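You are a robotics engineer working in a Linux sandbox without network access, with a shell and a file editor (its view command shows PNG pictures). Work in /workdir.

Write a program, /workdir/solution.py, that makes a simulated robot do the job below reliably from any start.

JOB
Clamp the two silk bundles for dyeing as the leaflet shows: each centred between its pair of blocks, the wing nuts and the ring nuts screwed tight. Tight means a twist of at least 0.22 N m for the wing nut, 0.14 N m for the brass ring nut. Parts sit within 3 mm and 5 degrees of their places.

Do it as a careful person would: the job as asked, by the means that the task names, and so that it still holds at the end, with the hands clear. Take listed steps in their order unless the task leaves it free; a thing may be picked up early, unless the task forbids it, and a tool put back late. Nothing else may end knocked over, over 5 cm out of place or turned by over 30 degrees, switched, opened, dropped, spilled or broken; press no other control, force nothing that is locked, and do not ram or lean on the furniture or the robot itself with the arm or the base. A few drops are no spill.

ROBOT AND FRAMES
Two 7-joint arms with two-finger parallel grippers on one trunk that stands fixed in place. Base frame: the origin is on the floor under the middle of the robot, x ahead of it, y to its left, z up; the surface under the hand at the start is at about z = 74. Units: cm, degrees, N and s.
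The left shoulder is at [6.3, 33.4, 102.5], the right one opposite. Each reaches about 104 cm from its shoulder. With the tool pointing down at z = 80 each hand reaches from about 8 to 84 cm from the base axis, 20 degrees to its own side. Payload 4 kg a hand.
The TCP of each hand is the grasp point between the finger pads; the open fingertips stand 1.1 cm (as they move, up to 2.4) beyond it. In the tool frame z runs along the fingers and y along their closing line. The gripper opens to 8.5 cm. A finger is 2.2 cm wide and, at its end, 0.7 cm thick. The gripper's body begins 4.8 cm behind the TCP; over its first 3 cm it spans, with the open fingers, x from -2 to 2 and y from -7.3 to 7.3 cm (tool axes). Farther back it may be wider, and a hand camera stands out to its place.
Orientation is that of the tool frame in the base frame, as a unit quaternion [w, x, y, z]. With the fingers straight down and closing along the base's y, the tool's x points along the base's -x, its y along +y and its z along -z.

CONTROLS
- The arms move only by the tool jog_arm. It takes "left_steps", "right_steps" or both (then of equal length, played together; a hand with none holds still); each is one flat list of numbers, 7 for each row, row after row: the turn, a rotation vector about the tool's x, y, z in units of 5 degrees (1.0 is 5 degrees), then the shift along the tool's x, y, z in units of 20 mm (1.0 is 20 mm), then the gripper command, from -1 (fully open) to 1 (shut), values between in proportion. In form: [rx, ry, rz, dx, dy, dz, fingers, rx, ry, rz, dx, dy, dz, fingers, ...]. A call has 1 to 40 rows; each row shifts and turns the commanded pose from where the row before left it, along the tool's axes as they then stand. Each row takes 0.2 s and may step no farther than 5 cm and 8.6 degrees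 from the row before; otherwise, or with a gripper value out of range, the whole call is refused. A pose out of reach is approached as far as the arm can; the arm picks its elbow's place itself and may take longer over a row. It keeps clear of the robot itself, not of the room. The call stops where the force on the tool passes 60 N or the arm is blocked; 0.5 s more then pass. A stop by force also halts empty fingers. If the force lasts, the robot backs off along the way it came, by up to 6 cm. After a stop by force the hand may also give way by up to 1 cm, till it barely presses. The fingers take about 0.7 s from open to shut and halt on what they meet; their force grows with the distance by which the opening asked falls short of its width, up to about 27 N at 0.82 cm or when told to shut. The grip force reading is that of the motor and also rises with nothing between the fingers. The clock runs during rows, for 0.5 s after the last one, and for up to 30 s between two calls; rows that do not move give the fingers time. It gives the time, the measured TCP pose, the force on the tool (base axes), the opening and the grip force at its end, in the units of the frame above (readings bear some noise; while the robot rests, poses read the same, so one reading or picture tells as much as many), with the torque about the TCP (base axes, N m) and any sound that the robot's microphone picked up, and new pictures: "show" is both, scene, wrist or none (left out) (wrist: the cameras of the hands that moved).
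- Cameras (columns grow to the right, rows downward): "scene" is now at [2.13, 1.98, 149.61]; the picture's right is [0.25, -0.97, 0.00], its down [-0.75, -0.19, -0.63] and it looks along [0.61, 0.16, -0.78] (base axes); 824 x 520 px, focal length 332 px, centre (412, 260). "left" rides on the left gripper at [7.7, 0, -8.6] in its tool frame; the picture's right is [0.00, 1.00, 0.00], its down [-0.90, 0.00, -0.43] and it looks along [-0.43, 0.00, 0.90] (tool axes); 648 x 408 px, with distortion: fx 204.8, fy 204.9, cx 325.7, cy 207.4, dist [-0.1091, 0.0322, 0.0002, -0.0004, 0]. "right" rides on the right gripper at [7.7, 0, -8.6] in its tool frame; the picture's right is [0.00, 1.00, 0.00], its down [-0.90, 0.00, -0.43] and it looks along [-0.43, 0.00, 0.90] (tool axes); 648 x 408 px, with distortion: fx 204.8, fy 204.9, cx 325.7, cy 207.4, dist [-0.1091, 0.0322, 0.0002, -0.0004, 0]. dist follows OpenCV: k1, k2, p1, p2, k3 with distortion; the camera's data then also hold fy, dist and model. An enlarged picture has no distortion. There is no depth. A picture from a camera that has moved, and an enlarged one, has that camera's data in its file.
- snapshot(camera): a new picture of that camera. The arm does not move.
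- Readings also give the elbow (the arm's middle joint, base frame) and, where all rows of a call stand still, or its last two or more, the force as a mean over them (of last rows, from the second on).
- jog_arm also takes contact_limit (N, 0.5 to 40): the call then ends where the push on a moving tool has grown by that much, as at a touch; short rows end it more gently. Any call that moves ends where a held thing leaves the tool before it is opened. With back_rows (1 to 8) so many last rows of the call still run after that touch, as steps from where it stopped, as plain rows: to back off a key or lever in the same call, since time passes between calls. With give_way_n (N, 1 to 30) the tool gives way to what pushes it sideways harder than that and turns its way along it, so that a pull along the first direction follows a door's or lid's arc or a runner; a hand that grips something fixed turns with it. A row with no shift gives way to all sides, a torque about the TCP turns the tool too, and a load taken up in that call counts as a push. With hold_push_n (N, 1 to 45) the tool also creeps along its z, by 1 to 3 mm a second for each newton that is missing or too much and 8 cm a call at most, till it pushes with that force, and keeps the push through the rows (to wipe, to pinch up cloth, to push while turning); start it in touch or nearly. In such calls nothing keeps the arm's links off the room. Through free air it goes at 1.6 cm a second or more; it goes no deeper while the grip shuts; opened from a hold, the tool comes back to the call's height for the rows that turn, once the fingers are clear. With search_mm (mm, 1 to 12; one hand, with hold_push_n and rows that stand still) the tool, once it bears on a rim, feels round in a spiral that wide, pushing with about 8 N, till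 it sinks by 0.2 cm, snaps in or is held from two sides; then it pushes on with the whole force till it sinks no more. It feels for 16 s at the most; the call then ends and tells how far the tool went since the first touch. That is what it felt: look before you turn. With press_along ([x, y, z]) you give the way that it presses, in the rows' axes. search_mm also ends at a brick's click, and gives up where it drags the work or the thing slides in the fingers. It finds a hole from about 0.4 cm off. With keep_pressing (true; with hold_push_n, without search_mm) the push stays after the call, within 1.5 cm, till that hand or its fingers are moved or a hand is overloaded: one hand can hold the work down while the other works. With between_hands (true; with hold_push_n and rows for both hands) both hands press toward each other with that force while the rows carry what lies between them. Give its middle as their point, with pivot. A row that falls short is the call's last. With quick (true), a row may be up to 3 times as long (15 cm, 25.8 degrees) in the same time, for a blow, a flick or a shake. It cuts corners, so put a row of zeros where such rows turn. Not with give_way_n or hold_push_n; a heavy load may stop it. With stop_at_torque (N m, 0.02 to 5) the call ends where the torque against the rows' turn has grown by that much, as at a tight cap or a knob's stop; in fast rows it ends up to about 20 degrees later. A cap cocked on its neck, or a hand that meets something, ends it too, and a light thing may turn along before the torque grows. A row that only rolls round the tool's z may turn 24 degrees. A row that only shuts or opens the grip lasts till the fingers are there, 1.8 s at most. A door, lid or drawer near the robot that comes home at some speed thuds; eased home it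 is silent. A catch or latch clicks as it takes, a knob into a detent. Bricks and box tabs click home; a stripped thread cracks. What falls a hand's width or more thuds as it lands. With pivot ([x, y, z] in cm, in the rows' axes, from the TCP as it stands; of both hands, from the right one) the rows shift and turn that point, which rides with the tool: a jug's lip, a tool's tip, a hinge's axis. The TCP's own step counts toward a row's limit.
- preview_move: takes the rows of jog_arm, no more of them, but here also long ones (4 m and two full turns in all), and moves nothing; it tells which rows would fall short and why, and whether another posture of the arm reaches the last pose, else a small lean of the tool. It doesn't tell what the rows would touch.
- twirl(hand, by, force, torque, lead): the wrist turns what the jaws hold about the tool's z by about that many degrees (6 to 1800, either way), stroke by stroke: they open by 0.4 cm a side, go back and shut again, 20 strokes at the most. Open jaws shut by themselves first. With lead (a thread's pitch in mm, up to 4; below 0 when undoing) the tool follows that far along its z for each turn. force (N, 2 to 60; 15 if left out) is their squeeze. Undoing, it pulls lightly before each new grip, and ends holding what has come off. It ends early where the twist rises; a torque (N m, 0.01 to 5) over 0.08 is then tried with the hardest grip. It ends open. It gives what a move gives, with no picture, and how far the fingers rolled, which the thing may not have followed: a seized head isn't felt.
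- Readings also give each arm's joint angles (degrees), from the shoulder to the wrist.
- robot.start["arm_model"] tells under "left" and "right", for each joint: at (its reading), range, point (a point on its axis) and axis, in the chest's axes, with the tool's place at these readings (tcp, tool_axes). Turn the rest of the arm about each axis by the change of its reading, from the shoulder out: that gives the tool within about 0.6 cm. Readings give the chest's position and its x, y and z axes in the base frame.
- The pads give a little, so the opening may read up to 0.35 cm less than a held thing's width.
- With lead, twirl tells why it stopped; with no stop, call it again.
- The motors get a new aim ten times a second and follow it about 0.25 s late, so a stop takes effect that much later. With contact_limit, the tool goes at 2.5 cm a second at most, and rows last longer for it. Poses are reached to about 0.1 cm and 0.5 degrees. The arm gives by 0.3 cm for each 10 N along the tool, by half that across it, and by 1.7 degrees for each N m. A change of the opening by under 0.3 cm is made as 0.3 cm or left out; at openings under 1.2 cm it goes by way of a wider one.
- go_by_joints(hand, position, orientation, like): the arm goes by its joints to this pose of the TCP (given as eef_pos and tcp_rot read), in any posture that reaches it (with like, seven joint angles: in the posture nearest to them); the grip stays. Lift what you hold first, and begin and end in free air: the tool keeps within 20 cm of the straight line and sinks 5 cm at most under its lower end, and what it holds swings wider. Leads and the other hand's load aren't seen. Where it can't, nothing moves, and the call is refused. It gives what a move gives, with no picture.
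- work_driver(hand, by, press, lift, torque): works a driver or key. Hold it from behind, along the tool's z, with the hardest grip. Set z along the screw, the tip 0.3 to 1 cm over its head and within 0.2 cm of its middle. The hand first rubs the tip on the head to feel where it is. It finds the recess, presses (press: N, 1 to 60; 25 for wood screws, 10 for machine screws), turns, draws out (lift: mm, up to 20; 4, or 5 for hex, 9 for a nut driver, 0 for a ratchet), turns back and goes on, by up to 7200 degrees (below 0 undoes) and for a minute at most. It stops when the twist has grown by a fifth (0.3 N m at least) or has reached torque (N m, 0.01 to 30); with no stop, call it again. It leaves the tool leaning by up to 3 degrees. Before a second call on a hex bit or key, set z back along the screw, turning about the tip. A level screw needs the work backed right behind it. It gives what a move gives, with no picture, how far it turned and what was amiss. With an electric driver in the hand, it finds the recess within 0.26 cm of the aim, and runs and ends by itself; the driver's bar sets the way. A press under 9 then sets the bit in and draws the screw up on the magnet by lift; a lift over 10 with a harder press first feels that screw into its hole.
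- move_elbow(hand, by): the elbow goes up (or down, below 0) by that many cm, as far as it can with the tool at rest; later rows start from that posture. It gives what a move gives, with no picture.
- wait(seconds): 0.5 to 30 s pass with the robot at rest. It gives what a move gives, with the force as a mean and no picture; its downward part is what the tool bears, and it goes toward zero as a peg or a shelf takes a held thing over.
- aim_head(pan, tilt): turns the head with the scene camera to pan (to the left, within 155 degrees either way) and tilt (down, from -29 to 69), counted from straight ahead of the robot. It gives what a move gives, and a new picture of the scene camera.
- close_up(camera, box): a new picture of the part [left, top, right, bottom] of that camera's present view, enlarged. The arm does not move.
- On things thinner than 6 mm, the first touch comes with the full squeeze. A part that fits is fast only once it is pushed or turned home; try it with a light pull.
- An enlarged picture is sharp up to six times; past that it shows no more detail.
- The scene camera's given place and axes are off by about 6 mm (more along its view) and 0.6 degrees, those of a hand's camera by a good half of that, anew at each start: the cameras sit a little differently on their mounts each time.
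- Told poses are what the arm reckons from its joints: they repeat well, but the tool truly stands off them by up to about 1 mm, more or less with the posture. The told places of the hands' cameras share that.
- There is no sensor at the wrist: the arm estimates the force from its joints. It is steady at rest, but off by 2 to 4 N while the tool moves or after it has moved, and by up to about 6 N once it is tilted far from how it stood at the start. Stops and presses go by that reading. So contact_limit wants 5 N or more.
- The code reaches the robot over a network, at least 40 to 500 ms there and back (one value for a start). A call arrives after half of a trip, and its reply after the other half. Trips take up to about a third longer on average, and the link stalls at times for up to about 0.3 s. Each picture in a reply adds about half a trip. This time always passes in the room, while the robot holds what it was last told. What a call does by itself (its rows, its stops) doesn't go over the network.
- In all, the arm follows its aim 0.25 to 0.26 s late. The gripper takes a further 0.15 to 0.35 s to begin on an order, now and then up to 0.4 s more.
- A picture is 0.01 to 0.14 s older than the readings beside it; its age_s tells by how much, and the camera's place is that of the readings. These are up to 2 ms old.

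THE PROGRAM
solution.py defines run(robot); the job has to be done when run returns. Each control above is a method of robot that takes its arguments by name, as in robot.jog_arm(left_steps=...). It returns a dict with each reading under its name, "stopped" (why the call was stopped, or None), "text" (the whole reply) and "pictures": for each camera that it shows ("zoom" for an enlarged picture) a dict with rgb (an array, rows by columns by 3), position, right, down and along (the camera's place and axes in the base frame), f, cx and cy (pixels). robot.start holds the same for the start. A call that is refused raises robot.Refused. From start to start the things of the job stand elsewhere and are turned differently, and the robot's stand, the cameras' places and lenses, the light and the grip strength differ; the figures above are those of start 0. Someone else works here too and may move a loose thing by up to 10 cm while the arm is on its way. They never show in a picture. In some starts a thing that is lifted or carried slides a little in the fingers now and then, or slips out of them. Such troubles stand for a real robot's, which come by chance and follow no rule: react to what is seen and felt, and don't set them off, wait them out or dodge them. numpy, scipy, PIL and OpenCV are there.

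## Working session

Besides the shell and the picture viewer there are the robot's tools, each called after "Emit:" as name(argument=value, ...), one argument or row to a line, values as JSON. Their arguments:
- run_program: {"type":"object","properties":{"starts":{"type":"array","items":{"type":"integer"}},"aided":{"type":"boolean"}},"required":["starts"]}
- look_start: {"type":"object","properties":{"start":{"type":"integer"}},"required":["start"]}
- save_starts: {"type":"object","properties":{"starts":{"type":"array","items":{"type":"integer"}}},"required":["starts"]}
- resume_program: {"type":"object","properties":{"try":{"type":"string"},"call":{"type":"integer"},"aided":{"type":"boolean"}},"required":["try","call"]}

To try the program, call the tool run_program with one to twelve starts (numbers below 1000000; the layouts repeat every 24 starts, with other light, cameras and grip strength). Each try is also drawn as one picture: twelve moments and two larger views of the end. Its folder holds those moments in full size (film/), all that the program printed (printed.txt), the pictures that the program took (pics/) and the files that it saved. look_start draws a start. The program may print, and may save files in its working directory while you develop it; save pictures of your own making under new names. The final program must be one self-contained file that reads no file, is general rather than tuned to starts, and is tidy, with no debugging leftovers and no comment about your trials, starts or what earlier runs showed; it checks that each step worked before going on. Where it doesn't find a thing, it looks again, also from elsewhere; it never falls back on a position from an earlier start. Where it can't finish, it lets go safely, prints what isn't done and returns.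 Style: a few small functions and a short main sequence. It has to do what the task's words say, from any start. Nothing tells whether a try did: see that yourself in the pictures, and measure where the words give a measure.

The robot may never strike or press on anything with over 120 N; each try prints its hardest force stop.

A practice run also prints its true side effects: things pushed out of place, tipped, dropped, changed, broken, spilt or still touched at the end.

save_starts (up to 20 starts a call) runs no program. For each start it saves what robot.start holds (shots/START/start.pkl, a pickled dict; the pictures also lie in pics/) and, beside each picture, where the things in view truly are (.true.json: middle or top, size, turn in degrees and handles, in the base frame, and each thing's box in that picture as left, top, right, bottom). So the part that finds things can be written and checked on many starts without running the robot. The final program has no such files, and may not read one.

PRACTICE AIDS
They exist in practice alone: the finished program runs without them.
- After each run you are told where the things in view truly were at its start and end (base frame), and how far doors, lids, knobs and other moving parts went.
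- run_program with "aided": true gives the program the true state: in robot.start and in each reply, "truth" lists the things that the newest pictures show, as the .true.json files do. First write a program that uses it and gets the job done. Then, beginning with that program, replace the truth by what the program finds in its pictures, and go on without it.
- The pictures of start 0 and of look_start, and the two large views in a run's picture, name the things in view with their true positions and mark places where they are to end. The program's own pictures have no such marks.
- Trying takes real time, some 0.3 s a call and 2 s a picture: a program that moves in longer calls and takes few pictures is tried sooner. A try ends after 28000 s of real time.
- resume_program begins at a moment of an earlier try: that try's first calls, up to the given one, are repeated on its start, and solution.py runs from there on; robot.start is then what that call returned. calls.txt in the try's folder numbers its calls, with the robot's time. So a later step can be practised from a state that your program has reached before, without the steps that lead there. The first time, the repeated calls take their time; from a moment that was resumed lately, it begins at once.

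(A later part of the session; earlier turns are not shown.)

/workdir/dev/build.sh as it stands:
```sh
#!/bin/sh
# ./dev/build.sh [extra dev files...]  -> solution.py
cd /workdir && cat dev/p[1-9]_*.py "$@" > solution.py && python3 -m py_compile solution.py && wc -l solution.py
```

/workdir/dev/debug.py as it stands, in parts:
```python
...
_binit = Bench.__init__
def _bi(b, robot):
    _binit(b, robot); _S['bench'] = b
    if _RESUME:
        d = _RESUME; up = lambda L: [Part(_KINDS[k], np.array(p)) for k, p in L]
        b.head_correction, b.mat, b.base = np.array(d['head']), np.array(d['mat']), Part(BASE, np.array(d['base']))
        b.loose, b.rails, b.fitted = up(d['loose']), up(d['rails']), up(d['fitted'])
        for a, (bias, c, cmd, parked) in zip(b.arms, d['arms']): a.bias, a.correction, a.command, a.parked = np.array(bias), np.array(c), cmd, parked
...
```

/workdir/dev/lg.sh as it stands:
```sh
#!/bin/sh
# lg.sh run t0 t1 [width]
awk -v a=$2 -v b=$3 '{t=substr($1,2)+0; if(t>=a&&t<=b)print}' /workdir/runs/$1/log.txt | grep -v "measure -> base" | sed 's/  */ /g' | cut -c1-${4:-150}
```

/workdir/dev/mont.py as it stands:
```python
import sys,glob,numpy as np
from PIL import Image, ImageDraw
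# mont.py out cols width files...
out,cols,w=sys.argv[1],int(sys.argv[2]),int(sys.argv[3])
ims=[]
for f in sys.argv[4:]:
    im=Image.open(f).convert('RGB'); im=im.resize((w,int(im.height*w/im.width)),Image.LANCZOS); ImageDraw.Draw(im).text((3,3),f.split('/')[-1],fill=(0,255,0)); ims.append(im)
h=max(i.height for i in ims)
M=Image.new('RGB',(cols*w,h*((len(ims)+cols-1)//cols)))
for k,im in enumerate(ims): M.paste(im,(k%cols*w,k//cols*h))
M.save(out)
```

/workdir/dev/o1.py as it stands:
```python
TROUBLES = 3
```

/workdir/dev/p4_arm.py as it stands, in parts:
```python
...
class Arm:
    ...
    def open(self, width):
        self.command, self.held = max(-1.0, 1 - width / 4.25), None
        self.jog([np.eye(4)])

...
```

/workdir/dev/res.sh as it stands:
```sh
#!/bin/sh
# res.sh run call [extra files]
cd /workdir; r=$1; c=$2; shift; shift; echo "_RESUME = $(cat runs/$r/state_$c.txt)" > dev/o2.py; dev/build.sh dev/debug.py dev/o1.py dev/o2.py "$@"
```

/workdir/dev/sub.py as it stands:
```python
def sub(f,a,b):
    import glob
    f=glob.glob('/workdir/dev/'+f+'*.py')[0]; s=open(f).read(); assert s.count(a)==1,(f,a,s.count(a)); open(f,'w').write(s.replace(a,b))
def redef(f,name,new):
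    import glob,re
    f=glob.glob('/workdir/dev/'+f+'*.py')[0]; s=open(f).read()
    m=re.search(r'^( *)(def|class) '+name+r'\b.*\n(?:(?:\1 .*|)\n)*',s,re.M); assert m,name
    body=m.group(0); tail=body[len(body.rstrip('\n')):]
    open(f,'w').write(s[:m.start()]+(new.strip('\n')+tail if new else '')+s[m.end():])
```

Emit:
resume_program(
  try="runs/016_start31",
  call=548,
)

```text
start 31: the program crashed; ended at 896 s after 2 calls; force stops 0; side effects: none; picture: runs/017_start31/film.png
truly, at the start (base frame, cm): clamp base middle [65.9, 12.9, 82.7], turned 89.0 degrees; red round block middle [77.5, -1.0, 75.4], turned 90.0 degrees; red round block middle [68.4, -9.8, 75.4], turned 64.0 degrees; cream silk bundle middle [57.5, 34.0, 75.8], turned 93.0 degrees; clamp bar middle [77.5, 39.0, 75.5], turned 90.0 degrees; yellow square block middle [77.5, -11.0, 75.4], turned 90.0 degrees; yellow square block middle [68.0, -1.0, 75.4], turned 90.0 degrees; pink silk bundle middle [58.3, 45.9, 75.8], turned -4.0 degrees; clamp bar middle [67.4, 42.7, 75.5], turned -97.0 degrees; steel washer middle [77.5, 20.5, 75.8], turned 90.0 degrees; steel washer middle [77.5, 12.5, 75.8], turned 90.0 degrees; wing nut middle [61.0, -0.5, 75.8], turned 90.0 degrees; brass ring nut middle [61.0, -10.5, 77.0], turned 90.0 degrees; wing nut middle [56.4, 1.0, 75.8], turned -141.0 degrees; brass ring nut middle [55.5, -10.5, 77.0], turned 90.0 degrees; blue work board middle [67.0, 16.5, 74.8], turned -90.0 degrees
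truly, at the end (base frame, cm): clamp base middle [65.7, 12.7, 82.7], turned 89.0 degrees; red round block middle [65.6, 12.8, 80.0], turned 58.0 degrees; red round block middle [65.6, 12.7, 77.2], turned 49.0 degrees; cream silk bundle middle [65.7, 12.8, 78.6], turned 88.0 degrees; clamp bar middle [65.6, 12.8, 86.1], turned -91.0 degrees; yellow square block middle [65.6, 12.6, 82.2], turned 89.0 degrees; yellow square block middle [65.6, 12.7, 85.0], turned 88.0 degrees; pink silk bundle middle [65.7, 12.8, 83.6], turned -92.0 degrees; clamp bar middle [65.7, 12.8, 81.1], turned 88.0 degrees; steel washer middle [65.4, 5.3, 86.8], turned 14.0 degrees; steel washer middle [65.8, 20.3, 86.8], turned -1.0 degrees; wing nut middle [65.9, 20.2, 88.0], turned 58.0 degrees; brass ring nut middle [61.0, -10.5, 77.0], turned 90.0 degrees; wing nut middle [65.5, 5.2, 88.0], turned -135.0 degrees; brass ring nut middle [55.5, -10.5, 77.0], turned 90.0 degrees; blue work board middle [67.0, 16.5, 74.8], turned -90.0 degrees
Traceback (most recent call last):
  File "solution.py", line 1383, in run
    _run(_Robot(robot))
    ~~~~^^^^^^^^^^^^^^^
  File "solution.py", line 1293, in run
    action(bench, *arguments)
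    ~~~~~~^^^^^^^^^^^^^^^^^^^
  File "solution.py", line 1375, in g
    def g(*a): _S['step'] = i; return f(*a)
                                      ~^^^^
  File "solution.py", line 1266, in fit_nut
    run_down(bench, index, 0.22)
    ~~~~~~~~^^^^^^^^^^^^^^^^^^^^
  File "solution.py", line 1128, in run_down
    height = regrip(bench, arm, index)
  File "solution.py", line 1349, in g
    r = f(*a, **k)
  File "solution.py", line 1091, in regrip
    view = arm.look(bench.stack[index].corners, 1.5)
  File "solution.py", line 624, in look
    whole = View(self.robot.start["pictures"][self.side])
                 ~~~~~~~~~~~~~~~~~~~~~~~~~~~~^^^^^^^^^^^
KeyError: 'left'
```

```bash
cd /workdir; python3 - <<'EOF'
exec(open('dev/sub.py').read())
sub('debug',"        d = _RESUME;","        for h in 'left', 'right': robot.start.setdefault('pictures', {})[h] = robot.snapshot(camera=h)['pictures'][h]\n        d = _RESUME;")
sub('debug',"    _binit(b, robot);","    if _RESUME and 'left_tcp_rot' not in robot.start: robot.start = robot.wait(seconds=0.5)\n    _binit(b, robot);")
EOF
dev/res.sh 016_start31 548
```

```text
1389 solution.py
```

Emit:
resume_program(
  try="runs/016_start31",
  call=548,
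)

```text
start 31: the program ran to its end; ended at 1210 s after 221 calls; force stops 0; side effects: none; picture: runs/018_start31/film.png
truly, at the start (base frame, cm): clamp base middle [65.9, 12.9, 82.7], turned 89.0 degrees; red round block middle [77.5, -1.0, 75.4], turned 90.0 degrees; red round block middle [68.4, -9.8, 75.4], turned 64.0 degrees; cream silk bundle middle [57.5, 34.0, 75.8], turned 93.0 degrees; clamp bar middle [77.5, 39.0, 75.5], turned 90.0 degrees; yellow square block middle [77.5, -11.0, 75.4], turned 90.0 degrees; yellow square block middle [68.0, -1.0, 75.4], turned 90.0 degrees; pink silk bundle middle [58.3, 45.9, 75.8], turned -4.0 degrees; clamp bar middle [67.4, 42.7, 75.5], turned -97.0 degrees; steel washer middle [77.5, 20.5, 75.8], turned 90.0 degrees; steel washer middle [77.5, 12.5, 75.8], turned 90.0 degrees; wing nut middle [61.0, -0.5, 75.8], turned 90.0 degrees; brass ring nut middle [61.0, -10.5, 77.0], turned 90.0 degrees; wing nut middle [56.4, 1.0, 75.8], turned -141.0 degrees; brass ring nut middle [55.5, -10.5, 77.0], turned 90.0 degrees; blue work board middle [67.0, 16.5, 74.8], turned -90.0 degrees
truly, at the end (base frame, cm): clamp base middle [65.8, 12.9, 82.7], turned 88.0 degrees; red round block middle [65.7, 12.9, 80.0], turned 57.0 degrees; cream silk bundle middle [65.8, 12.9, 78.6], turned 87.0 degrees; clamp bar middle [65.8, 13.0, 86.0], turned -92.0 degrees; yellow square block middle [65.7, 12.8, 82.2], turned 88.0 degrees; yellow square block middle [65.8, 12.8, 85.0], turned 87.0 degrees; pink silk bundle middle [65.8, 13.0, 83.6], turned -93.0 degrees; clamp bar middle [65.8, 12.9, 81.1], turned 87.0 degrees; steel washer middle [65.5, 5.4, 86.9], turned 13.0 degrees; steel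 washer middle [66.1, 20.4, 86.7], turned -2.0 degrees; wing nut middle [66.1, 20.4, 87.8], turned 88.0 degrees; brass ring nut middle [61.1, -10.4, 77.0], turned 90.0 degrees; wing nut middle [65.5, 5.4, 88.0], turned -165.0 degrees; brass ring nut middle [55.6, -10.4, 77.0], turned 90.0 degrees; blue tie-dyed t-shirt middle [67.2, -40.4, 77.2], its own corners (two of the hem, then the upper outer ends) [[75.1, -39.9, 74.1], [67.9, -40.9, 74.1], [62.2, -30.6, 74.1], [72.7, -48.1, 74.1]], the middle of its top edge [58.8, -38.2, 74.5], 20% lying open
[1130s] the wing nut is not to be seen on its rod
[1166s] the wing nut is not to be seen on its rod
[1202s] the wing nut is not to be seen on its rod
[1210s] Not done: tightening the first wing nut; fitting the first ring nut; f
[1210s] END real 665
```

```bash
cd /workdir; dev/lg.sh 018_start31 0 1135 190 | grep -v "measure" | sed 's/ d -\?[0-9].*//; s/stopped in row//; s/ (left hand): the//'
```

```text
[896s c6] fit1 base s=0.47 at [65.78 12.7 74.94] y88.6 t0.1
[896s c6] fit2 wing s=0.40 at [65.97 20.29 87.18] y57.3 t0.1
[903s c12] regrip -> 11 height 0.240 w 1.6 real 13
[915s c17] fit3 base s=0.46 at [65.8 12.74 74.96] y88.5 t0.1
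[915s c17] fit4 wing s=0.37 at [65.99 20.35 87.16] y-121.7 t0.1
[919s c19] regrip -> 11 height 0.210 w 1.6 real 35
[919s c19] tighten STATE n=12
[930s c23] fit5 base s=0.51 at [65.5 12.59 74.85] y88.4 t0.4
[936s c26] jog r [60.14, 6.14, 78.84] F [-7.8, -2.7, 14.9] Mz -0.03 w 0.0 j [73, 66, 46, 113, 10, -40, -53] 
[938s c30] fit6 base s=0.44 at [65.79 12.77 74.91] y88.5 t0.1
[938s c30] fit7 wing s=0.37 at [65.98 20.36 87.11] y-121.7 t0.1
[945s c36] regrip -> 11 height 0.201 w 1.6 real 70
[946s c37] jog l [65.93, 20.3, 89.77] F [-3.7, 1.4, -0.7] Mz 0.02 w 1.6 j [17, 48, 12, 60, -9, 73, -34] 
[948s c38] jog l [65.93, 20.28, 89.77] F [0.2, -3.9, 0.6] Mz -0.09 w 1.6 j [14, 48, 5, 60, -4, 72, -8] 
[950s c39] jog l [65.93, 20.26, 89.76] F [-1.8, -1.8, 2.2] Mz -0.15 w 1.6 j [11, 48, -2, 60, 2, 72, 19] 
[951s c40] jog l [65.92, 20.24, 89.75] F [-1.7, -2.3, 0.5] Mz -0.05 w 1.6 j [8, 49, -9, 60, 7, 72, 46] 
[953s c41] jog l [65.91, 20.24, 89.75] F [1.0, -2.7, -0.9] Mz -0.01 w 1.6 j [5, 50, -16, 59, 13, 73, 73] 
[954s c42] jog l [65.89, 20.24, 89.74] F [2.4, -2.4, 1.7] Mz -0.06 w 1.6 j [2, 51, -23, 59, 18, 74, 100] 
[961s c46] fit8 base s=0.46 at [65.82 12.76 74.95] y88.5 t0.1
[961s c46] fit9 wing s=0.36 at [66.01 20.37 87.06] y59.0 t0.1
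[968s c52] regrip -> 11 height 0.126 w 1.6 real 130
[970s c53] jog l [65.92, 20.3, 89.72] F [1.5, -0.9, -0.1] Mz -0.11 w 1.6 j [17, 48, 13, 60, -10, 72, -35] 
[972s c54] jog l [65.93, 20.3, 89.71] F [1.7, -1.8, 0.1] Mz 0.11 w 1.6 j [14, 48, 6, 60, -5, 72, -8] 
[973s c55] jog l [65.93, 20.29, 89.71] F [2.4, -1.7, 0.7] Mz -0.02 w 1.6 j [11, 49, -1, 59, 1, 73, 19] 
[975s c56] jog l [65.89, 20.39, 89.71] F [2.5, -0.8, 0.6] Mz -0.07 w 1.48 j [8, 49, -8, 59, 7, 72, 45] 
[976s c57] jog l [65.94, 20.4, 89.7] F [0.5, 0.7, 0.5] Mz -0.09 w 1.48 j [6, 50, -15, 59, 12, 73, 72] 
[979s c58] jog l [65.97, 20.39, 89.71] F [-1.3, 1.2, 1.0] Mz -0.15 w 1.48 j [3, 50, -22, 59, 18, 74, 99] 
[985s c62] fit10 base s=0.47 at [65.84 12.81 74.95] y88.5 t0.1
[985s c62] fit11 wing s=0.31 at [66.04 20.42 87. ] y-98.0 t0.1
[992s c68] regrip -> 11 height 0.065 w 1.6 real 204
[994s c69] jog l [65.93, 20.29, 89.71] F [-0.6, 0.0, 1.5] Mz -0.05 w 1.48 j [20, 49, 18, 61, -14, 73, -64]  5 torque grew by the amount asked; the commanded po
[995s c70] jog l [65.92, 20.29, 89.71] F [0.6, -0.2, 0.7] Mz -0.15 w 1.48 j [20, 48, 17, 61, -14, 72, -61]  3 torque grew by the amount asked; the commanded po
[996s c71] jog l [65.91, 20.27, 89.71] F [0.1, 0.1, 0.9] Mz -0.11 w 1.48 j [19, 48, 16, 61, -13, 72, -57]  3 torque grew by the amount asked; the commanded pos
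[998s c72] jog l [65.9, 20.29, 89.7] F [0.5, 0.4, 1.8] Mz -0.08 w 1.48 j [16, 48, 10, 60, -8, 72, -30] 
[999s c73] jog l [65.88, 20.3, 89.71] F [0.5, 0.4, 1.6] Mz -0.22 w 1.48 j [16, 48, 9, 61, -7, 72, -28]  2 torque grew by the amount asked; the commanded pose i
[1000s c74] jog l [65.87, 20.3, 89.72] F [-1.2, 2.0, -0.3] Mz -0.06 w 1.48 j [15, 48, 8, 60, -6, 72, -25]  3 torque grew by the amount asked; the commanded pos
[1002s c75] jog l [65.9, 20.34, 89.72] F [-0.1, 1.4, 0.3] Mz 0.03 w 1.48 j [12, 48, 1, 60, -1, 72, 2] 
[1004s c76] jog l [65.92, 20.36, 89.72] F [-1.6, 0.6, -0.8] Mz 0.05 w 1.48 j [9, 49, -6, 60, 4, 72, 29] 
[1006s c77] jog l [65.94, 20.37, 89.71] F [0.1, 0.7, 5.6] Mz 0.12 w 1.48 j [6, 49, -13, 60, 10, 72, 55] 
[1008s c78] jog l [65.96, 20.37, 89.7] F [-0.5, 0.7, -1.5] Mz 0.0 w 1.48 j [3, 50, -20, 59, 16, 73, 82] 
[1010s c79] jog l [65.96, 20.33, 89.7] F [1.1, 2.0, 0.9] Mz 0.15 w 1.48 j [2, 50, -23, 59, 18, 73, 94]  4 torque grew by the amount asked; the commanded pose i
[1011s c80] jog l [65.97, 20.37, 89.72] F [0.5, 2.0, 0.9] Mz 0.04 w 1.51 j [2, 51, -23, 59, 18, 74, 95]  2 torque grew by the amount asked; the commanded pose 
[1012s c81] jog l [65.98, 20.39, 89.74] F [-0.4, 0.7, 1.3] Mz -0.07 w 1.51 j [2, 51, -23, 59, 18, 74, 96]  2 torque grew by the amount asked; the commanded pos
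[1013s c82] jog l [65.97, 20.4, 89.75] F [1.4, 0.3, 0.8] Mz 0.14 w 1.51 j [1, 51, -23, 59, 17, 73, 96]  2 torque grew by the amount asked; the commanded pose i
[1014s c83] jog l [65.97, 20.4, 89.76] F [1.7, 0.9, 1.1] Mz 0.11 w 1.51 j [1, 50, -24, 60, 18, 73, 96]  2 torque grew by the amount asked; the commanded pose i
[1015s c84] jog l [65.97, 20.39, 89.79] F [2.3, 0.0, 0.6] Mz 0.14 w 1.51 j [1, 50, -24, 60, 17, 72, 96]  2 torque grew by the amount asked; the commanded pose 
[1016s c85] jog l [65.97, 20.4, 89.8] F [1.7, -0.5, 0.6] Mz 0.11 w 1.51 j [1, 50, -24, 60, 17, 72, 96]  2 torque grew by the amount asked; the commanded pose i
[1017s c86] jog l [65.97, 20.41, 89.81] F [1.6, 1.7, 0.5] Mz 0.22 w 1.51 j [0, 50, -24, 61, 17, 72, 96]  2 torque grew by the amount asked; the commanded pose 
[1018s c87] jog l [65.96, 20.43, 89.82] F [-0.2, 2.6, 2.8] Mz 0.33 w 1.51 j [0, 50, -24, 61, 17, 71, 96]  2 torque grew by the amount asked; the commanded pose
[1019s c88] jog l [65.97, 20.43, 89.83] F [0.2, 2.5, -0.4] Mz 0.28 w 1.51 j [0, 50, -24, 61, 17, 71, 96]  2 torque grew by the amount asked; the commanded pose
[1020s c89] jog l [65.97, 20.44, 89.85] F [0.2, 0.7, 1.0] Mz 0.18 w 1.51 j [0, 50, -24, 61, 17, 71, 96]  2 torque grew by the amount asked; the commanded pose 
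[1020s c90] jog l [65.97, 20.45, 89.86] F [0.6, 0.2, 0.6] Mz 0.2 w 1.51 j [0, 50, -24, 62, 17, 71, 96]  2 torque grew by the amount asked; the commanded pose i
[1022s c91] jog l [65.98, 20.46, 89.87] F [-0.4, -0.3, 0.9] Mz 0.16 w 1.51 j [0, 50, -24, 62, 16, 70, 96]  2 torque grew by the amount asked; the commanded pos
[1022s c92] jog l [65.98, 20.47, 89.88] F [1.3, 0.7, 0.4] Mz 0.15 w 1.51 j [-1, 50, -24, 62, 16, 70, 97]  2 torque grew by the amount asked; the commanded pose
[1024s c93] jog l [65.99, 20.48, 89.9] F [1.7, 1.7, -1.3] Mz 0.17 w 1.51 j [-1, 50, -24, 62, 16, 70, 97]  2 torque grew by the amount asked; the commanded pose
[1024s c94] jog l [65.99, 20.49, 89.9] F [0.8, 0.9, -0.4] Mz 0.3 w 1.51 j [-1, 49, -25, 62, 16, 70, 97]  2 torque grew by the amount asked; the commanded pose 
[1031s c98] fit12 base s=0.45 at [65.93 12.86 74.94] y88.3 t0.1
[1031s c98] fit13 wing s=0.29 at [66.15 20.46 86.95] y87.3 t0.1
[1038s c103] regrip -> 11 height 0.011 w 1.6 real 335
[1040s c104] jog l [66.04, 20.4, 89.6] F [1.3, 0.7, -0.4] Mz -0.18 w 1.48 j [20, 49, 19, 60, -15, 73, -70]  5 torque grew by the amount asked; the commanded po
[1041s c105] jog l [66.0, 20.38, 89.58] F [2.3, 0.1, -1.7] Mz 0.1 w 1.48 j [20, 49, 18, 61, -14, 72, -67]  2 torque grew by the amount asked; the commanded pos
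[1041s c106] jog l [66.0, 20.39, 89.59] F [0.9, 0.6, -0.1] Mz 0.08 w 1.48 j [20, 49, 18, 61, -14, 72, -67]  2 torque grew by the amount asked; the commanded po
[1042s c107] jog l [66.01, 20.38, 89.6] F [0.0, 1.2, 4.4] Mz 0.36 w 1.51 j [20, 48, 18, 61, -14, 72, -66]  2 torque grew by the amount asked; the commanded pos
[1043s c108] jog l [66.02, 20.4, 89.61] F [-0.1, 0.9, -0.5] Mz 0.21 w 1.51 j [20, 48, 18, 61, -14, 72, -66]  2 torque grew by the amount asked; the commanded p
[1044s c109] jog l [66.03, 20.41, 89.63] F [0.1, -0.5, 2.2] Mz 0.25 w 1.51 j [19, 48, 17, 61, -14, 72, -65]  2 torque grew by the amount asked; the commanded p
[1045s c110] jog l [66.04, 20.41, 89.63] F [2.0, -0.5, 0.8] Mz 0.17 w 1.51 j [19, 48, 17, 61, -14, 72, -65]  2 torque grew by the amount asked; the commanded p
[1046s c111] jog l [66.07, 20.39, 89.64] F [2.4, 1.1, 0.5] Mz 0.35 w 1.51 j [19, 48, 17, 61, -14, 72, -65]  2 torque grew by the amount asked; the commanded po
[1047s c112] jog l [66.08, 20.4, 89.65] F [1.2, 0.8, 1.3] Mz 0.52 w 1.57 j [19, 48, 17, 61, -14, 72, -64]  2 torque grew by the amount asked; the commanded pos
[1048s c113] jog l [66.09, 20.41, 89.65] F [2.6, 1.0, 1.8] Mz 0.43 w 1.57 j [19, 48, 17, 61, -14, 72, -64]  2 torque grew by the amount asked; the commanded po
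[1064s c122] fit14 base s=0.55 at [65.97 12.87 74.93] y88.1 t0.2
[1073s c125] >> ['right hand out of reach, approached as far as the arm can: row 30 (row 30: the arm would meet the other arm; short by 0.7 cm and 0.0 degrees)']
[1074s c127] fit15 base s=0.41 at [65.79 12.76 74.87] y88.1 t0.4
[1082s c130] jog r [60.81, 18.62, 78.88] F [-4.7, -1.4, 13.9] Mz 0.21 w 0.0 j [86, 76, 57, 86, 74, -3, -143] 
[1084s c134] fit16 base s=0.41 at [65.98 12.89 74.88] y88.2 t0.2
[1084s c134] fit17 wing s=0.19 at [65.72 5.33 86.98] y50.5 t0.2
[1089s c138] regrip -> 10 height 0.079 w 1.6 real 420
[1092s c139] jog l [65.63, 5.39, 89.66] F [-0.9, -1.1, -0.1] Mz -0.1 w 1.48 j [28, 55, 10, 46, -8, 79, -45]  5 torque grew by the amount asked; the commanded p
[1092s c140] jog l [65.58, 5.37, 89.67] F [-1.1, -1.1, 0.8] Mz -0.06 w 1.48 j [28, 55, 9, 46, -8, 79, -44]  2 torque grew by the amount asked; the commanded po
[1093s c141] jog l [65.65, 5.4, 89.67] F [-1.1, -0.6, -0.6] Mz -0.11 w 1.48 j [28, 55, 9, 46, -7, 79, -43]  2 torque grew by the amount asked; the commanded po
[1094s c142] jog l [65.6, 5.39, 89.66] F [-2.4, 1.4, 0.1] Mz -0.15 w 1.48 j [28, 55, 8, 46, -7, 79, -41]  2 torque grew by the amount asked; the commanded pose
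[1095s c143] jog l [65.63, 5.4, 89.67] F [-0.6, 0.9, 1.2] Mz -0.07 w 1.48 j [28, 55, 8, 46, -7, 79, -40]  2 torque grew by the amount asked; the commanded pose
[1096s c144] jog l [65.58, 5.38, 89.64] F [0.1, 0.3, 2.1] Mz -0.04 w 1.48 j [28, 55, 8, 46, -7, 78, -40]  2 torque grew by the amount asked; the commanded pose
[1097s c145] jog l [65.62, 5.39, 89.65] F [0.1, 1.4, 0.5] Mz -0.01 w 1.48 j [28, 55, 8, 46, -6, 79, -38]  2 torque grew by the amount asked; the commanded pose
[1098s c146] jog l [65.57, 5.38, 89.65] F [-1.0, 0.5, -0.4] Mz -0.06 w 1.48 j [28, 55, 8, 46, -6, 78, -37]  2 torque grew by the amount asked; the commanded po
[1099s c147] jog l [65.59, 5.38, 89.65] F [0.1, 0.0, -1.4] Mz -0.01 w 1.48 j [27, 55, 7, 46, -6, 78, -35]  2 torque grew by the amount asked; the commanded pos
[1100s c148] jog l [65.57, 5.38, 89.65] F [1.0, 0.3, 0.4] Mz -0.12 w 1.48 j [27, 55, 7, 46, -5, 78, -34]  2 torque grew by the amount asked; the commanded pose
[1100s c149] jog l [65.56, 5.38, 89.65] F [0.0, -0.2, 2.1] Mz -0.01 w 1.48 j [27, 55, 7, 47, -5, 78, -33]  2 torque grew by the amount asked; the commanded pos
[1101s c150] jog l [65.56, 5.38, 89.65] F [-0.7, 0.6, 0.5] Mz 0.03 w 1.48 j [27, 55, 6, 47, -5, 78, -32]  2 torque grew by the amount asked; the commanded pose
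[1102s c151] jog l [65.55, 5.38, 89.65] F [-0.8, 2.3, 0.9] Mz -0.07 w 1.48 j [27, 54, 6, 47, -5, 78, -31]  2 torque grew by the amount asked; the commanded pos
[1103s c152] jog l [65.54, 5.38, 89.66] F [-0.9, 0.2, 0.2] Mz -0.12 w 1.48 j [27, 54, 6, 47, -4, 78, -30]  2 torque grew by the amount asked; the commanded pos
[1104s c153] jog l [65.54, 5.38, 89.66] F [0.6, 1.5, 1.2] Mz -0.2 w 1.48 j [27, 54, 6, 47, -4, 77, -29]  2 torque grew by the amount asked; the commanded pose 
[1105s c154] jog l [65.53, 5.4, 89.67] F [-0.3, 0.5, 0.2] Mz -0.12 w 1.48 j [27, 54, 5, 47, -4, 77, -28]  2 torque grew by the amount asked; the commanded pose
[1106s c155] jog l [65.53, 5.4, 89.67] F [-0.9, 2.1, -0.1] Mz 0.04 w 1.48 j [27, 54, 5, 47, -4, 77, -27]  2 torque grew by the amount asked; the commanded pose
[1107s c156] jog l [65.53, 5.4, 89.67] F [-0.7, 1.8, -0.1] Mz 0.08 w 1.48 j [27, 54, 5, 47, -4, 77, -26]  2 torque grew by the amount asked; the commanded pose
[1108s c157] jog l [65.53, 5.4, 89.67] F [0.6, 1.0, 0.7] Mz 0.0 w 1.48 j [26, 54, 4, 47, -3, 77, -24]  2 torque grew by the amount asked; the commanded pose is
[1109s c158] jog l [65.52, 5.4, 89.67] F [0.5, -0.2, -0.5] Mz -0.08 w 1.48 j [26, 54, 4, 47, -3, 77, -23]  2 torque grew by the amount asked; the commanded pos
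[1110s c159] jog l [65.54, 5.4, 89.68] F [0.5, -1.0, -0.1] Mz 0.0 w 1.48 j [26, 55, 4, 47, -3, 78, -22]  2 torque grew by the amount asked; the commanded pose 
[1110s c160] jog l [65.55, 5.4, 89.68] F [0.6, -1.0, 0.3] Mz 0.07 w 1.48 j [26, 55, 4, 46, -3, 78, -20]  2 torque grew by the amount asked; the commanded pose 
[1111s c161] jog l [65.56, 5.41, 89.69] F [-0.6, -0.9, -1.1] Mz 0.13 w 1.48 j [26, 55, 3, 46, -2, 78, -19]  2 torque grew by the amount asked; the commanded po
[1112s c162] jog l [65.55, 5.4, 89.69] F [-1.3, 1.6, -0.3] Mz 0.1 w 1.48 j [26, 55, 3, 46, -2, 78, -18]  2 torque grew by the amount asked; the commanded pose 
[1113s c163] jog l [65.55, 5.41, 89.7] F [-0.5, 1.8, -0.5] Mz 0.08 w 1.51 j [26, 55, 3, 46, -2, 78, -17]  2 torque grew by the amount asked; the commanded pose
[1114s c164] jog l [65.54, 5.4, 89.7] F [1.9, -0.2, 1.6] Mz -0.03 w 1.51 j [26, 55, 2, 46, -2, 78, -16]  2 torque grew by the amount asked; the commanded pose 
[1115s c165] jog l [65.54, 5.41, 89.7] F [2.1, 0.6, 0.0] Mz 0.07 w 1.51 j [25, 55, 2, 46, -2, 78, -15]  2 torque grew by the amount asked; the commanded pose i
[1116s c166] jog l [65.49, 5.4, 89.7] F [-1.6, 2.9, 0.3] Mz -0.11 w 1.48 j [25, 55, 2, 46, -2, 78, -14]  2 torque grew by the amount asked; the commanded pose 
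[1117s c167] jog l [65.52, 5.39, 89.71] F [0.6, -0.3, 1.0] Mz 0.05 w 1.48 j [25, 55, 2, 46, -2, 78, -13]  2 torque grew by the amount asked; the commanded pose
[1118s c168] jog l [65.48, 5.39, 89.71] F [0.4, 1.8, 1.4] Mz 0.1 w 1.48 j [25, 55, 1, 46, -1, 78, -12]  2 torque grew by the amount asked; the commanded pose i
[1120s c172] fit18 base s=0.46 at [65.88 12.86 74.92] y87.8 t0.3
[1120s c172] fit19 wing s=0.12 at [65.61 5.32 87.21] y14.2 t0.3
[1124s c173] >> ['right hand out of reach, approached as far as the arm can: row 12 (row 12: the arm would meet the other arm; short by 1.4 cm and 4.0 degrees)']
[1125s c174] >> ['right hand out of reach, approached as far as the arm can: row 1 (row 1: the arm would meet the other arm; short by 2.4 cm and 0.0 degrees)']
[1130s c175] ### Trouble: the wing nut is not to be seen on its rod
[1135s c181] fit20 base s=0.57 at [65.88 12.88 74.9 ] y87.7 t0.2
```

View /workdir/runs/018_start31/film.png

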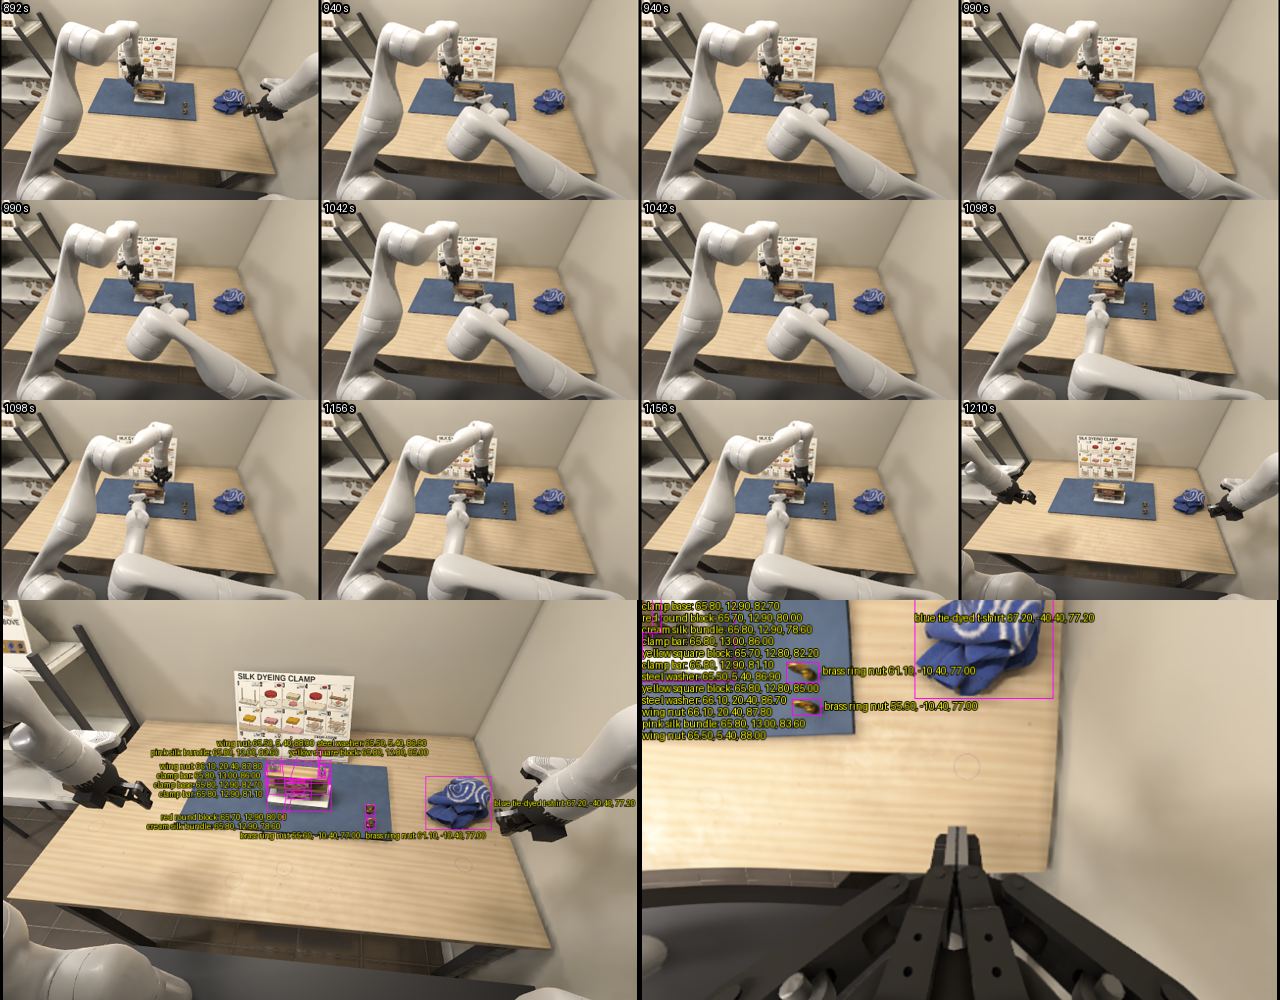

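```bash
cd /workdir/runs/018_start31; python3 ../../dev/mont.py /tmp/m.png 3 600 f013.jpg f017.jpg f019.jpg; cd ..; for r in 009 010 011; do echo == $r; wc -l < ${r}_start2/printed.txt; tail -22 ${r}_start2/printed.txt | cut -c1-150; done
```

```text
== 009
28
y10 z89.98 Fz19.6 Mz0.25 w1.48 nut (-147.0, 87.5, 0) base -90.0 
y1 z89.95 Fz18.5 Mz0.09 w1.48 nut (-155.0, 87.5, 0) base -90.0 
y-7 z89.69 Fz18.7 Mz0.14 w1.48 nut (-164.0, 87.5, 0) base -90.0 
y-14 z89.65 Fz21.1 Mz0.15 w1.48 nut (-172.0, 87.5, 0) base -90.0 
y-22 z89.64 Fz20.7 Mz0.14 w1.48 nut (-180.0, 87.4, 0) base -90.0 
y-30 z89.64 Fz19.0 Mz0.21 w1.48 nut (172.0, 87.4, 0) base -90.0 
y-39 z89.62 Fz19.9 Mz0.24 w1.48 nut (164.0, 87.4, 0) base -90.0 
y-47 z89.6 Fz18.7 Mz0.21 w1.48 nut (156.0, 87.4, 0) base -90.0 
y-54 z89.57 Fz19.0 Mz0.17 w1.48 nut (148.0, 87.4, 0) base -90.0 
y-62 z89.56 Fz20.7 Mz0.09 w1.48 nut (140.0, 87.4, 0) base -89.0 
y-70 z89.55 Fz21.2 Mz0.13 w1.48 nut (132.0, 87.4, 0) base -89.0 
y-79 z89.53 Fz19.4 Mz0.12 w1.48 nut (124.0, 87.4, 0) base -89.0 
y-87 z89.5 Fz19.9 Mz0.2 w1.48 nut (116.0, 87.4, 0) base -89.0 
y-95 z89.48 Fz19.3 Mz0.1 w1.48 nut (108.0, 87.4, 0) base -89.0 
y-103 z89.46 Fz20.9 Mz0.15 w1.48 nut (100.0, 87.4, 0) base -89.0 
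y-110 z89.45 Fz18.5 Mz0.07 w1.48 nut (92.0, 87.4, 0) base -89.0 
y-118 z89.42 Fz18.6 Mz0.19 w1.48 nut (84.0, 87.4, 0) base -89.0 
y-127 z89.38 Fz21.1 Mz0.18 w1.48 nut (76.0, 87.4, 0) base -89.0 
y-135 z89.34 Fz20.2 Mz0.18 w1.48 nut (68.0, 87.4, 0) base -89.0 
y-143 z89.32 Fz20.0 Mz0.08 w1.48 nut (60.0, 87.4, 0) base -89.0 
y-150 z89.29 Fz19.2 Mz0.17 w1.48 nut (52.0, 87.4, 0) base -89.0 
y-158 z89.27 Fz20.2 Mz0.24 w1.48 nut (45.0, 87.4, 0) base -89.0 
== 010
34
y64 z90.12 Fz2.2 Mz0.11 w1.6 nut (66.0, 87.4, 0) base -90.0 
y61 z90.11 Fz2.8 Mz0.15 w1.6 nut (64.0, 87.4, 0) base -90.0 
y59 z90.11 Fz3.1 Mz0.11 w1.6 nut (62.0, 87.4, 0) base -90.0 
y58 z90.11 Fz1.8 Mz0.13 w1.6 nut (60.0, 87.4, 0) base -90.0 
y56 z90.11 Fz3.0 Mz-0.03 w1.6 nut (58.0, 87.4, 0) base -90.0 
y54 z90.11 Fz2.7 Mz0.09 w1.6 nut (56.0, 87.4, 0) base -90.0 
y51 z90.11 Fz2.0 Mz0.06 w1.6 nut (54.0, 87.4, 0) base -90.0 
y50 z90.11 Fz1.7 Mz0.1 w1.6 nut (52.0, 87.4, 0) base -90.0 
y43 z90.1 Fz0.7 Mz0.13 w1.6 nut (46.0, 87.4, 0) base -90.0 
y37 z90.1 Fz1.7 Mz0.07 w1.6 nut (40.0, 87.4, 0) base -90.0 
y31 z90.09 Fz2.8 Mz0.09 w1.6 nut (35.0, 87.4, 0) base -90.0 
y25 z90.09 Fz2.3 Mz0.11 w1.6 nut (29.0, 87.4, 0) base -90.0 
y20 z90.09 Fz2.9 Mz-0.01 w1.6 nut (23.0, 87.4, 0) base -90.0 
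y14 z90.08 Fz2.9 Mz0.04 w1.6 nut (17.0, 87.4, 0) base -90.0 
y8 z90.08 Fz1.6 Mz0.16 w1.6 nut (12.0, 87.4, 0) base -90.0 
y1 z90.08 Fz2.8 Mz0.08 w1.6 nut (6.0, 87.4, 0) base -90.0 
y-5 z90.08 Fz2.7 Mz0.01 w1.6 nut (0.0, 87.4, 0) base -90.0 
y-11 z90.08 Fz1.2 Mz-0.03 w1.6 nut (-6.0, 87.4, 0) base -90.0 
y-16 z90.07 Fz1.3 Mz-0.09 w1.6 nut (-11.0, 87.4, 0) base -90.0 
y-22 z90.06 Fz1.8 Mz0.13 w1.6 nut (-17.0, 87.4, 0) base -90.0 
y-28 z90.05 Fz2.6 Mz0.08 w1.6 nut (-22.0, 87.4, 0) base -90.0 
y-34 z90.05 Fz2.4 Mz0.09 w1.6 nut (-27.0, 87.4, 0) base -90.0 
== 011
77
y-70 z94.04 Fz5.1 Mz0.14 w0.68 nut (110.0, 89.7, 0) base -90.0 
y-71 z93.97 Fz2.9 Mz-0.07 w0.68 nut (-71.0, 89.6, 0) base -90.0 
y-70 z93.88 Fz1.6 Mz0.21 w0.72 nut (110.0, 89.6, 0) base -90.0 
y92 z93.93 Fz2.2 Mz0.56 w1.32 nut (110.0, 89.6, 0) base -90.0 stopped in row 3 (right hand): the torque grew by the amount
y90 z93.93 Fz2.6 Mz0.59 w1.35 nut (110.0, 89.6, 0) base -90.0 
y88 z93.93 Fz0.6 Mz0.47 w1.45 nut (110.0, 89.6, 0) base -90.0 
y86 z93.94 Fz2.1 Mz0.5 w1.52 nut (110.0, 89.6, 0) base -90.0 
y84 z93.95 Fz2.3 Mz0.5 w1.55 nut (110.0, 89.6, 0) base -90.0 
y82 z93.96 Fz2.4 Mz0.63 w1.6 nut (110.0, 89.6, 0) base -90.0 
y80 z93.96 Fz3.4 Mz0.62 w1.68 nut (110.0, 89.6, 0) base -90.0 
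y78 z93.93 Fz0.9 Mz0.63 w1.73 nut (110.0, 89.6, 0) base -90.0 
y76 z93.95 Fz2.0 Mz0.58 w1.75 nut (110.0, 89.6, 0) base -90.0 
y70 z94.0 Fz7.9 Mz0.56 w1.68 nut (107.0, 89.6, 1) base -93.0 
y64 z93.97 Fz2.7 Mz0.5 w1.75 nut (107.0, 89.6, 1) base -93.0 
y58 z94.02 Fz2.9 Mz0.23 w1.65 nut (107.0, 89.7, 2) base -93.0 
y52 z94.05 Fz2.2 Mz0.34 w1.65 nut (107.0, 89.7, 2) base -94.0 
y46 z94.08 Fz4.3 Mz0.2 w1.6 nut (107.0, 89.7, 3) base -94.0 
y40 z94.09 Fz2.3 Mz0.06 w0.93 nut (105.0, 89.8, 3) base -95.0 
y33 z94.0 Fz5.2 Mz0.02 w0.0 nut (105.0, 89.8, 5) base -95.0 stopped in row 4 (right hand): the held thing left the tool;
y27 z94.03 Fz3.7 Mz0.0 w0.0 nut (105.0, 89.8, 5) base -95.0 
y21 z93.97 Fz-0.1 Mz-0.09 w0.0 nut (105.0, 89.8, 5) base -95.0 
y15 z94.02 Fz2.2 Mz-0.04 w0.0 nut (105.0, 89.8, 5) base -95.0 
```

View /tmp/m.png

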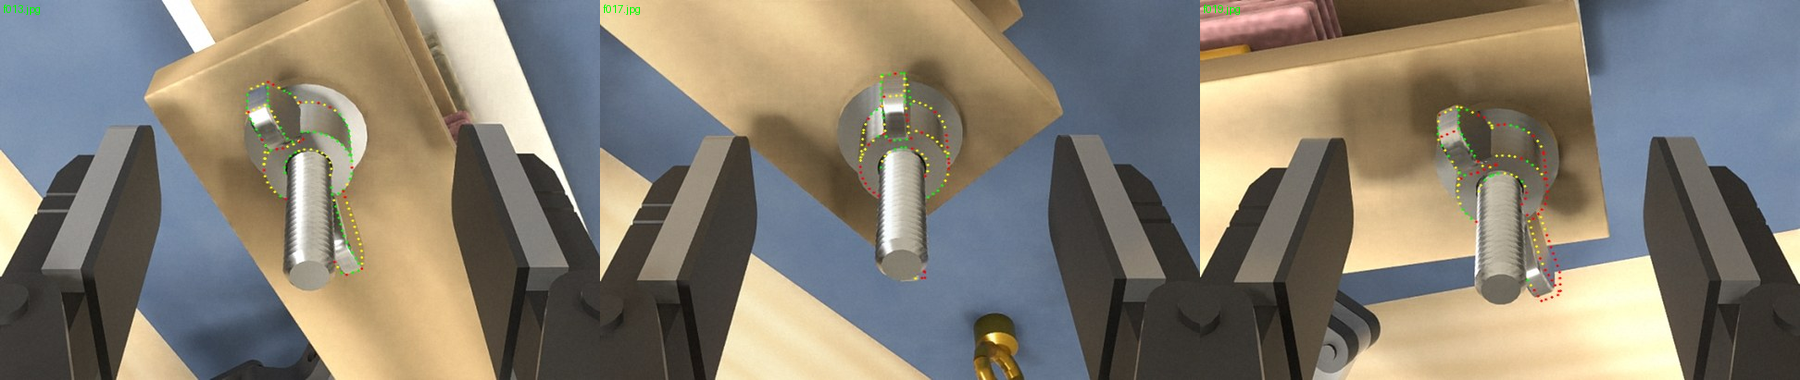

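```bash
cd /workdir/runs; for r in 007 008 011 013; do echo == $r; wc -l < ${r}_start2/printed.txt; done; head -52 011_start2/printed.txt | cut -c1-110 | awk 'NR>8' ; cat 013_start2/printed.txt | cut -c1-160 | tail -25
```

```text
== 007
18
== 008
45
== 011
77
== 013
59
y-70 z90.16 Fz3.6 Mz-0.04 w1.6 nut (113.0, 87.4, 0) base -90.0 
y-70 z90.12 Fz0.5 Mz0.02 w1.6 nut (-65.0, 87.4, 0) base -90.0 
y-70 z90.03 Fz1.4 Mz0.01 w1.6 nut (116.0, 87.3, 0) base -90.0 
y-70 z90.02 Fz2.1 Mz0.18 w1.48 nut (-49.0, 87.2, 0) base -90.0 
y-70 z89.92 Fz3.0 Mz-0.12 w1.48 nut (132.0, 87.2, 0) base -90.0 
y-70 z89.87 Fz3.3 Mz-0.01 w1.48 nut (-48.0, 87.1, 0) base -90.0 
y-71 z89.79 Fz2.0 Mz0.04 w1.48 nut (132.0, 87.0, 0) base -90.0 
y-70 z89.77 Fz1.1 Mz0.07 w1.48 nut (-47.0, 87.0, 0) base -90.0 
y-70 z89.68 Fz1.0 Mz0.06 w1.48 nut (132.0, 86.9, 0) base -90.0 
y-71 z89.7 Fz2.7 Mz0.0 w1.48 nut (-48.0, 86.9, 0) base -90.0 
y-70 z89.56 Fz2.8 Mz0.14 w1.48 nut (132.0, 86.8, 0) base -90.0 
y-70 z89.58 Fz1.4 Mz-0.02 w1.48 nut (-48.0, 86.7, 0) base -90.0 
y-70 z89.44 Fz2.5 Mz0.11 w1.48 nut (132.0, 86.7, 0) base -90.0 
y-70 z89.37 Fz2.7 Mz0.11 w1.48 nut (-48.0, 86.6, 0) base -90.0 
y-70 z89.3 Fz2.6 Mz-0.07 w1.48 nut (132.0, 86.5, 0) base -90.0 
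y108 z89.28 Fz3.1 Mz0.01 w1.48 nut (130.0, 86.5, 0) base -90.0 
y106 z89.28 Fz3.0 Mz0.01 w1.48 nut (128.0, 86.5, 0) base -90.0 
y104 z89.28 Fz2.5 Mz-0.02 w1.48 nut (126.0, 86.5, 0) base -90.0 
y102 z89.28 Fz4.7 Mz0.0 w1.48 nut (124.0, 86.5, 0) base -90.0 
y100 z89.28 Fz2.9 Mz-0.1 w1.48 nut (122.0, 86.5, 0) base -90.0 
y98 z89.28 Fz5.3 Mz0.07 w1.48 nut (120.0, 86.5, 0) base -90.0 
y96 z89.28 Fz2.3 Mz0.02 w1.48 nut (118.0, 86.5, 0) base -90.0 
y94 z89.28 Fz1.1 Mz0.07 w1.48 nut (116.0, 86.5, 0) base -90.0 
y88 z89.27 Fz2.1 Mz0.07 w1.48 nut (110.0, 86.5, 0) base -90.0 
y82 z89.27 Fz4.2 Mz0.01 w1.48 nut (104.0, 86.5, 0) base -90.0 
y76 z89.28 Fz3.7 Mz0.09 w1.48 nut (98.0, 86.5, 0) base -90.0 
y70 z89.28 Fz4.1 Mz0.0 w1.48 nut (92.0, 86.5, 0) base -90.0 
y64 z89.27 Fz2.4 Mz0.03 w1.48 nut (86.0, 86.5, 0) base -90.0 
y58 z89.28 Fz3.0 Mz0.03 w1.48 nut (80.0, 86.5, 0) base -90.0 
y52 z89.29 Fz3.8 Mz0.06 w1.48 nut (74.0, 86.5, 0) base -90.0 
y46 z89.28 Fz2.3 Mz0.09 w1.48 nut (68.0, 86.5, 0) base -90.0 
y40 z89.26 Fz3.1 Mz0.01 w1.48 nut (62.0, 86.5, 0) base -90.0 
y34 z89.26 Fz1.5 Mz0.08 w1.48 nut (56.0, 86.5, 0) base -90.0 
at 558s r [50.62, -30.58, 79.17] y90 F[0.7, 0.8, 2.9] Mz0.0 w2.6 g0 j25 
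shut 560s r [50.6, -30.58, 79.18] y90 F[0.8, 0.6, 2.5] Mz-0.01 w0.68 g26 j25 
lift 561s r [50.65, -30.59, 82.18] y90 F[2.3, 0.2, 0.9] Mz-0.14 w0.68 g27 j26 
touch 569s r [59.59, -11.16, 94.53] y110 F[0.5, 0.7, 2.8] Mz0.18 w0.68 g27 j51 stopped in row 10 (right hand):
  T brass ri [59.7, -11.1, 92.4] 110.0 0 [90.3, 94.5] 
y-70 z94.41 Fz5.1 Mz0.12 w0.68 nut (-70.0, 90.2, 0) base -90.0 
y-70 z94.48 Fz0.9 Mz0.05 w0.68 nut (110.0, 90.2, 0) base -90.0 
y-70 z94.47 Fz2.5 Mz0.08 w0.68 nut (-70.0, 90.1, 0) base -90.0 
y-71 z94.31 Fz3.5 Mz0.13 w0.68 nut (109.0, 90.1, 0) base -90.0 
y-70 z94.28 Fz1.5 Mz0.12 w0.68 nut (-70.0, 90.0, 0) base -90.0 
y-71 z94.22 Fz4.4 Mz-0.03 w0.68 nut (110.0, 89.9, 0) base -90.0 
y53 z88.72 Fz2.6 Mz-0.02 w2.2 nut (90.0, 86.8, 0) base -127.0 stopped in row 5 (right hand): the torque grew by the amount
prehold 542s l [50.21, 1.57, 79.96] y-35 F[0.0, 1.6, -0.7] Mz0.06 w0.0 g21 j30 
hold 545s l [50.15, 1.64, 78.95] y-35 F[-0.1, 1.8, 0.1] Mz0.06 w0.0 g21 j30 stopped in row 13 (left hand): the force on the tool changed by as muc
hold 547s l [50.12, 1.65, 78.92] y-35 F[-3.9, 5.5, 15.5] Mz0.12 w0.0 g17 j29 
real 226.2358274459839
  T clamp ba [55.0, -1.9, 85.9] 53.0 0 [85.3, 86.6] 
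  T clamp ba [55.1, -1.9, 81.0] 53.0 0 [80.4, 81.6] 
y51 z88.7 Fz1.7 Mz0.53 w2.25 nut (90.0, 86.8, 0) base -127.0 
y49 z88.7 Fz1.4 Mz1.34 w2.33 nut (90.0, 86.8, 0) base -127.0 
y46 z88.8 Fz1.3 Mz1.29 w2.33 nut (87.0, 86.9, 1) base -130.0 
y43 z88.76 Fz4.3 Mz1.54 w2.45 nut (86.0, 86.8, 1) base -131.0 
y40 z88.77 Fz4.0 Mz1.66 w2.65 nut (86.0, 86.8, 1) base -131.0 
y38 z88.75 Fz3.8 Mz1.8 w2.8 nut (85.0, 86.8, 1) base -132.0 
y33 z88.76 Fz1.6 Mz0.71 w2.8 nut (85.0, 86.8, 1) base -132.0 
y30 z88.77 Fz2.7 Mz0.68 w2.88 nut (85.0, 86.8, 1) base -132.0 
y135 z89.65 Fz4.3 Mz-0.04 w1.6 nut (-41.0, 86.9, 0) base -133.0 
y132 z89.64 Fz5.4 Mz-0.02 w1.6 nut (-41.0, 86.9, 0) base -133.0 
y127 z89.64 Fz4.3 Mz-0.02 w1.55 nut (-41.0, 86.9, 0) base -133.0 
y123 z89.63 Fz1.4 Mz0.02 w1.52 nut (-41.0, 86.9, 0) base -133.0 
y119 z89.62 Fz1.8 Mz0.01 w1.52 nut (-41.0, 86.9, 0) base -133.0 
y115 z89.63 Fz3.7 Mz0.11 w1.48 nut (-41.0, 86.9, 0) base -133.0 
y112 z89.63 Fz2.5 Mz0.58 w1.52 nut (-41.0, 86.9, 0) base -133.0 
y109 z89.63 Fz3.6 Mz0.93 w1.65 nut (-42.0, 86.9, 0) base -133.0 
y105 z89.62 Fz4.0 Mz1.04 w1.88 nut (-42.0, 86.9, 0) base -133.0 
y101 z89.61 Fz3.5 Mz1.12 w2.08 nut (-42.0, 86.9, 0) base -133.0 
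```

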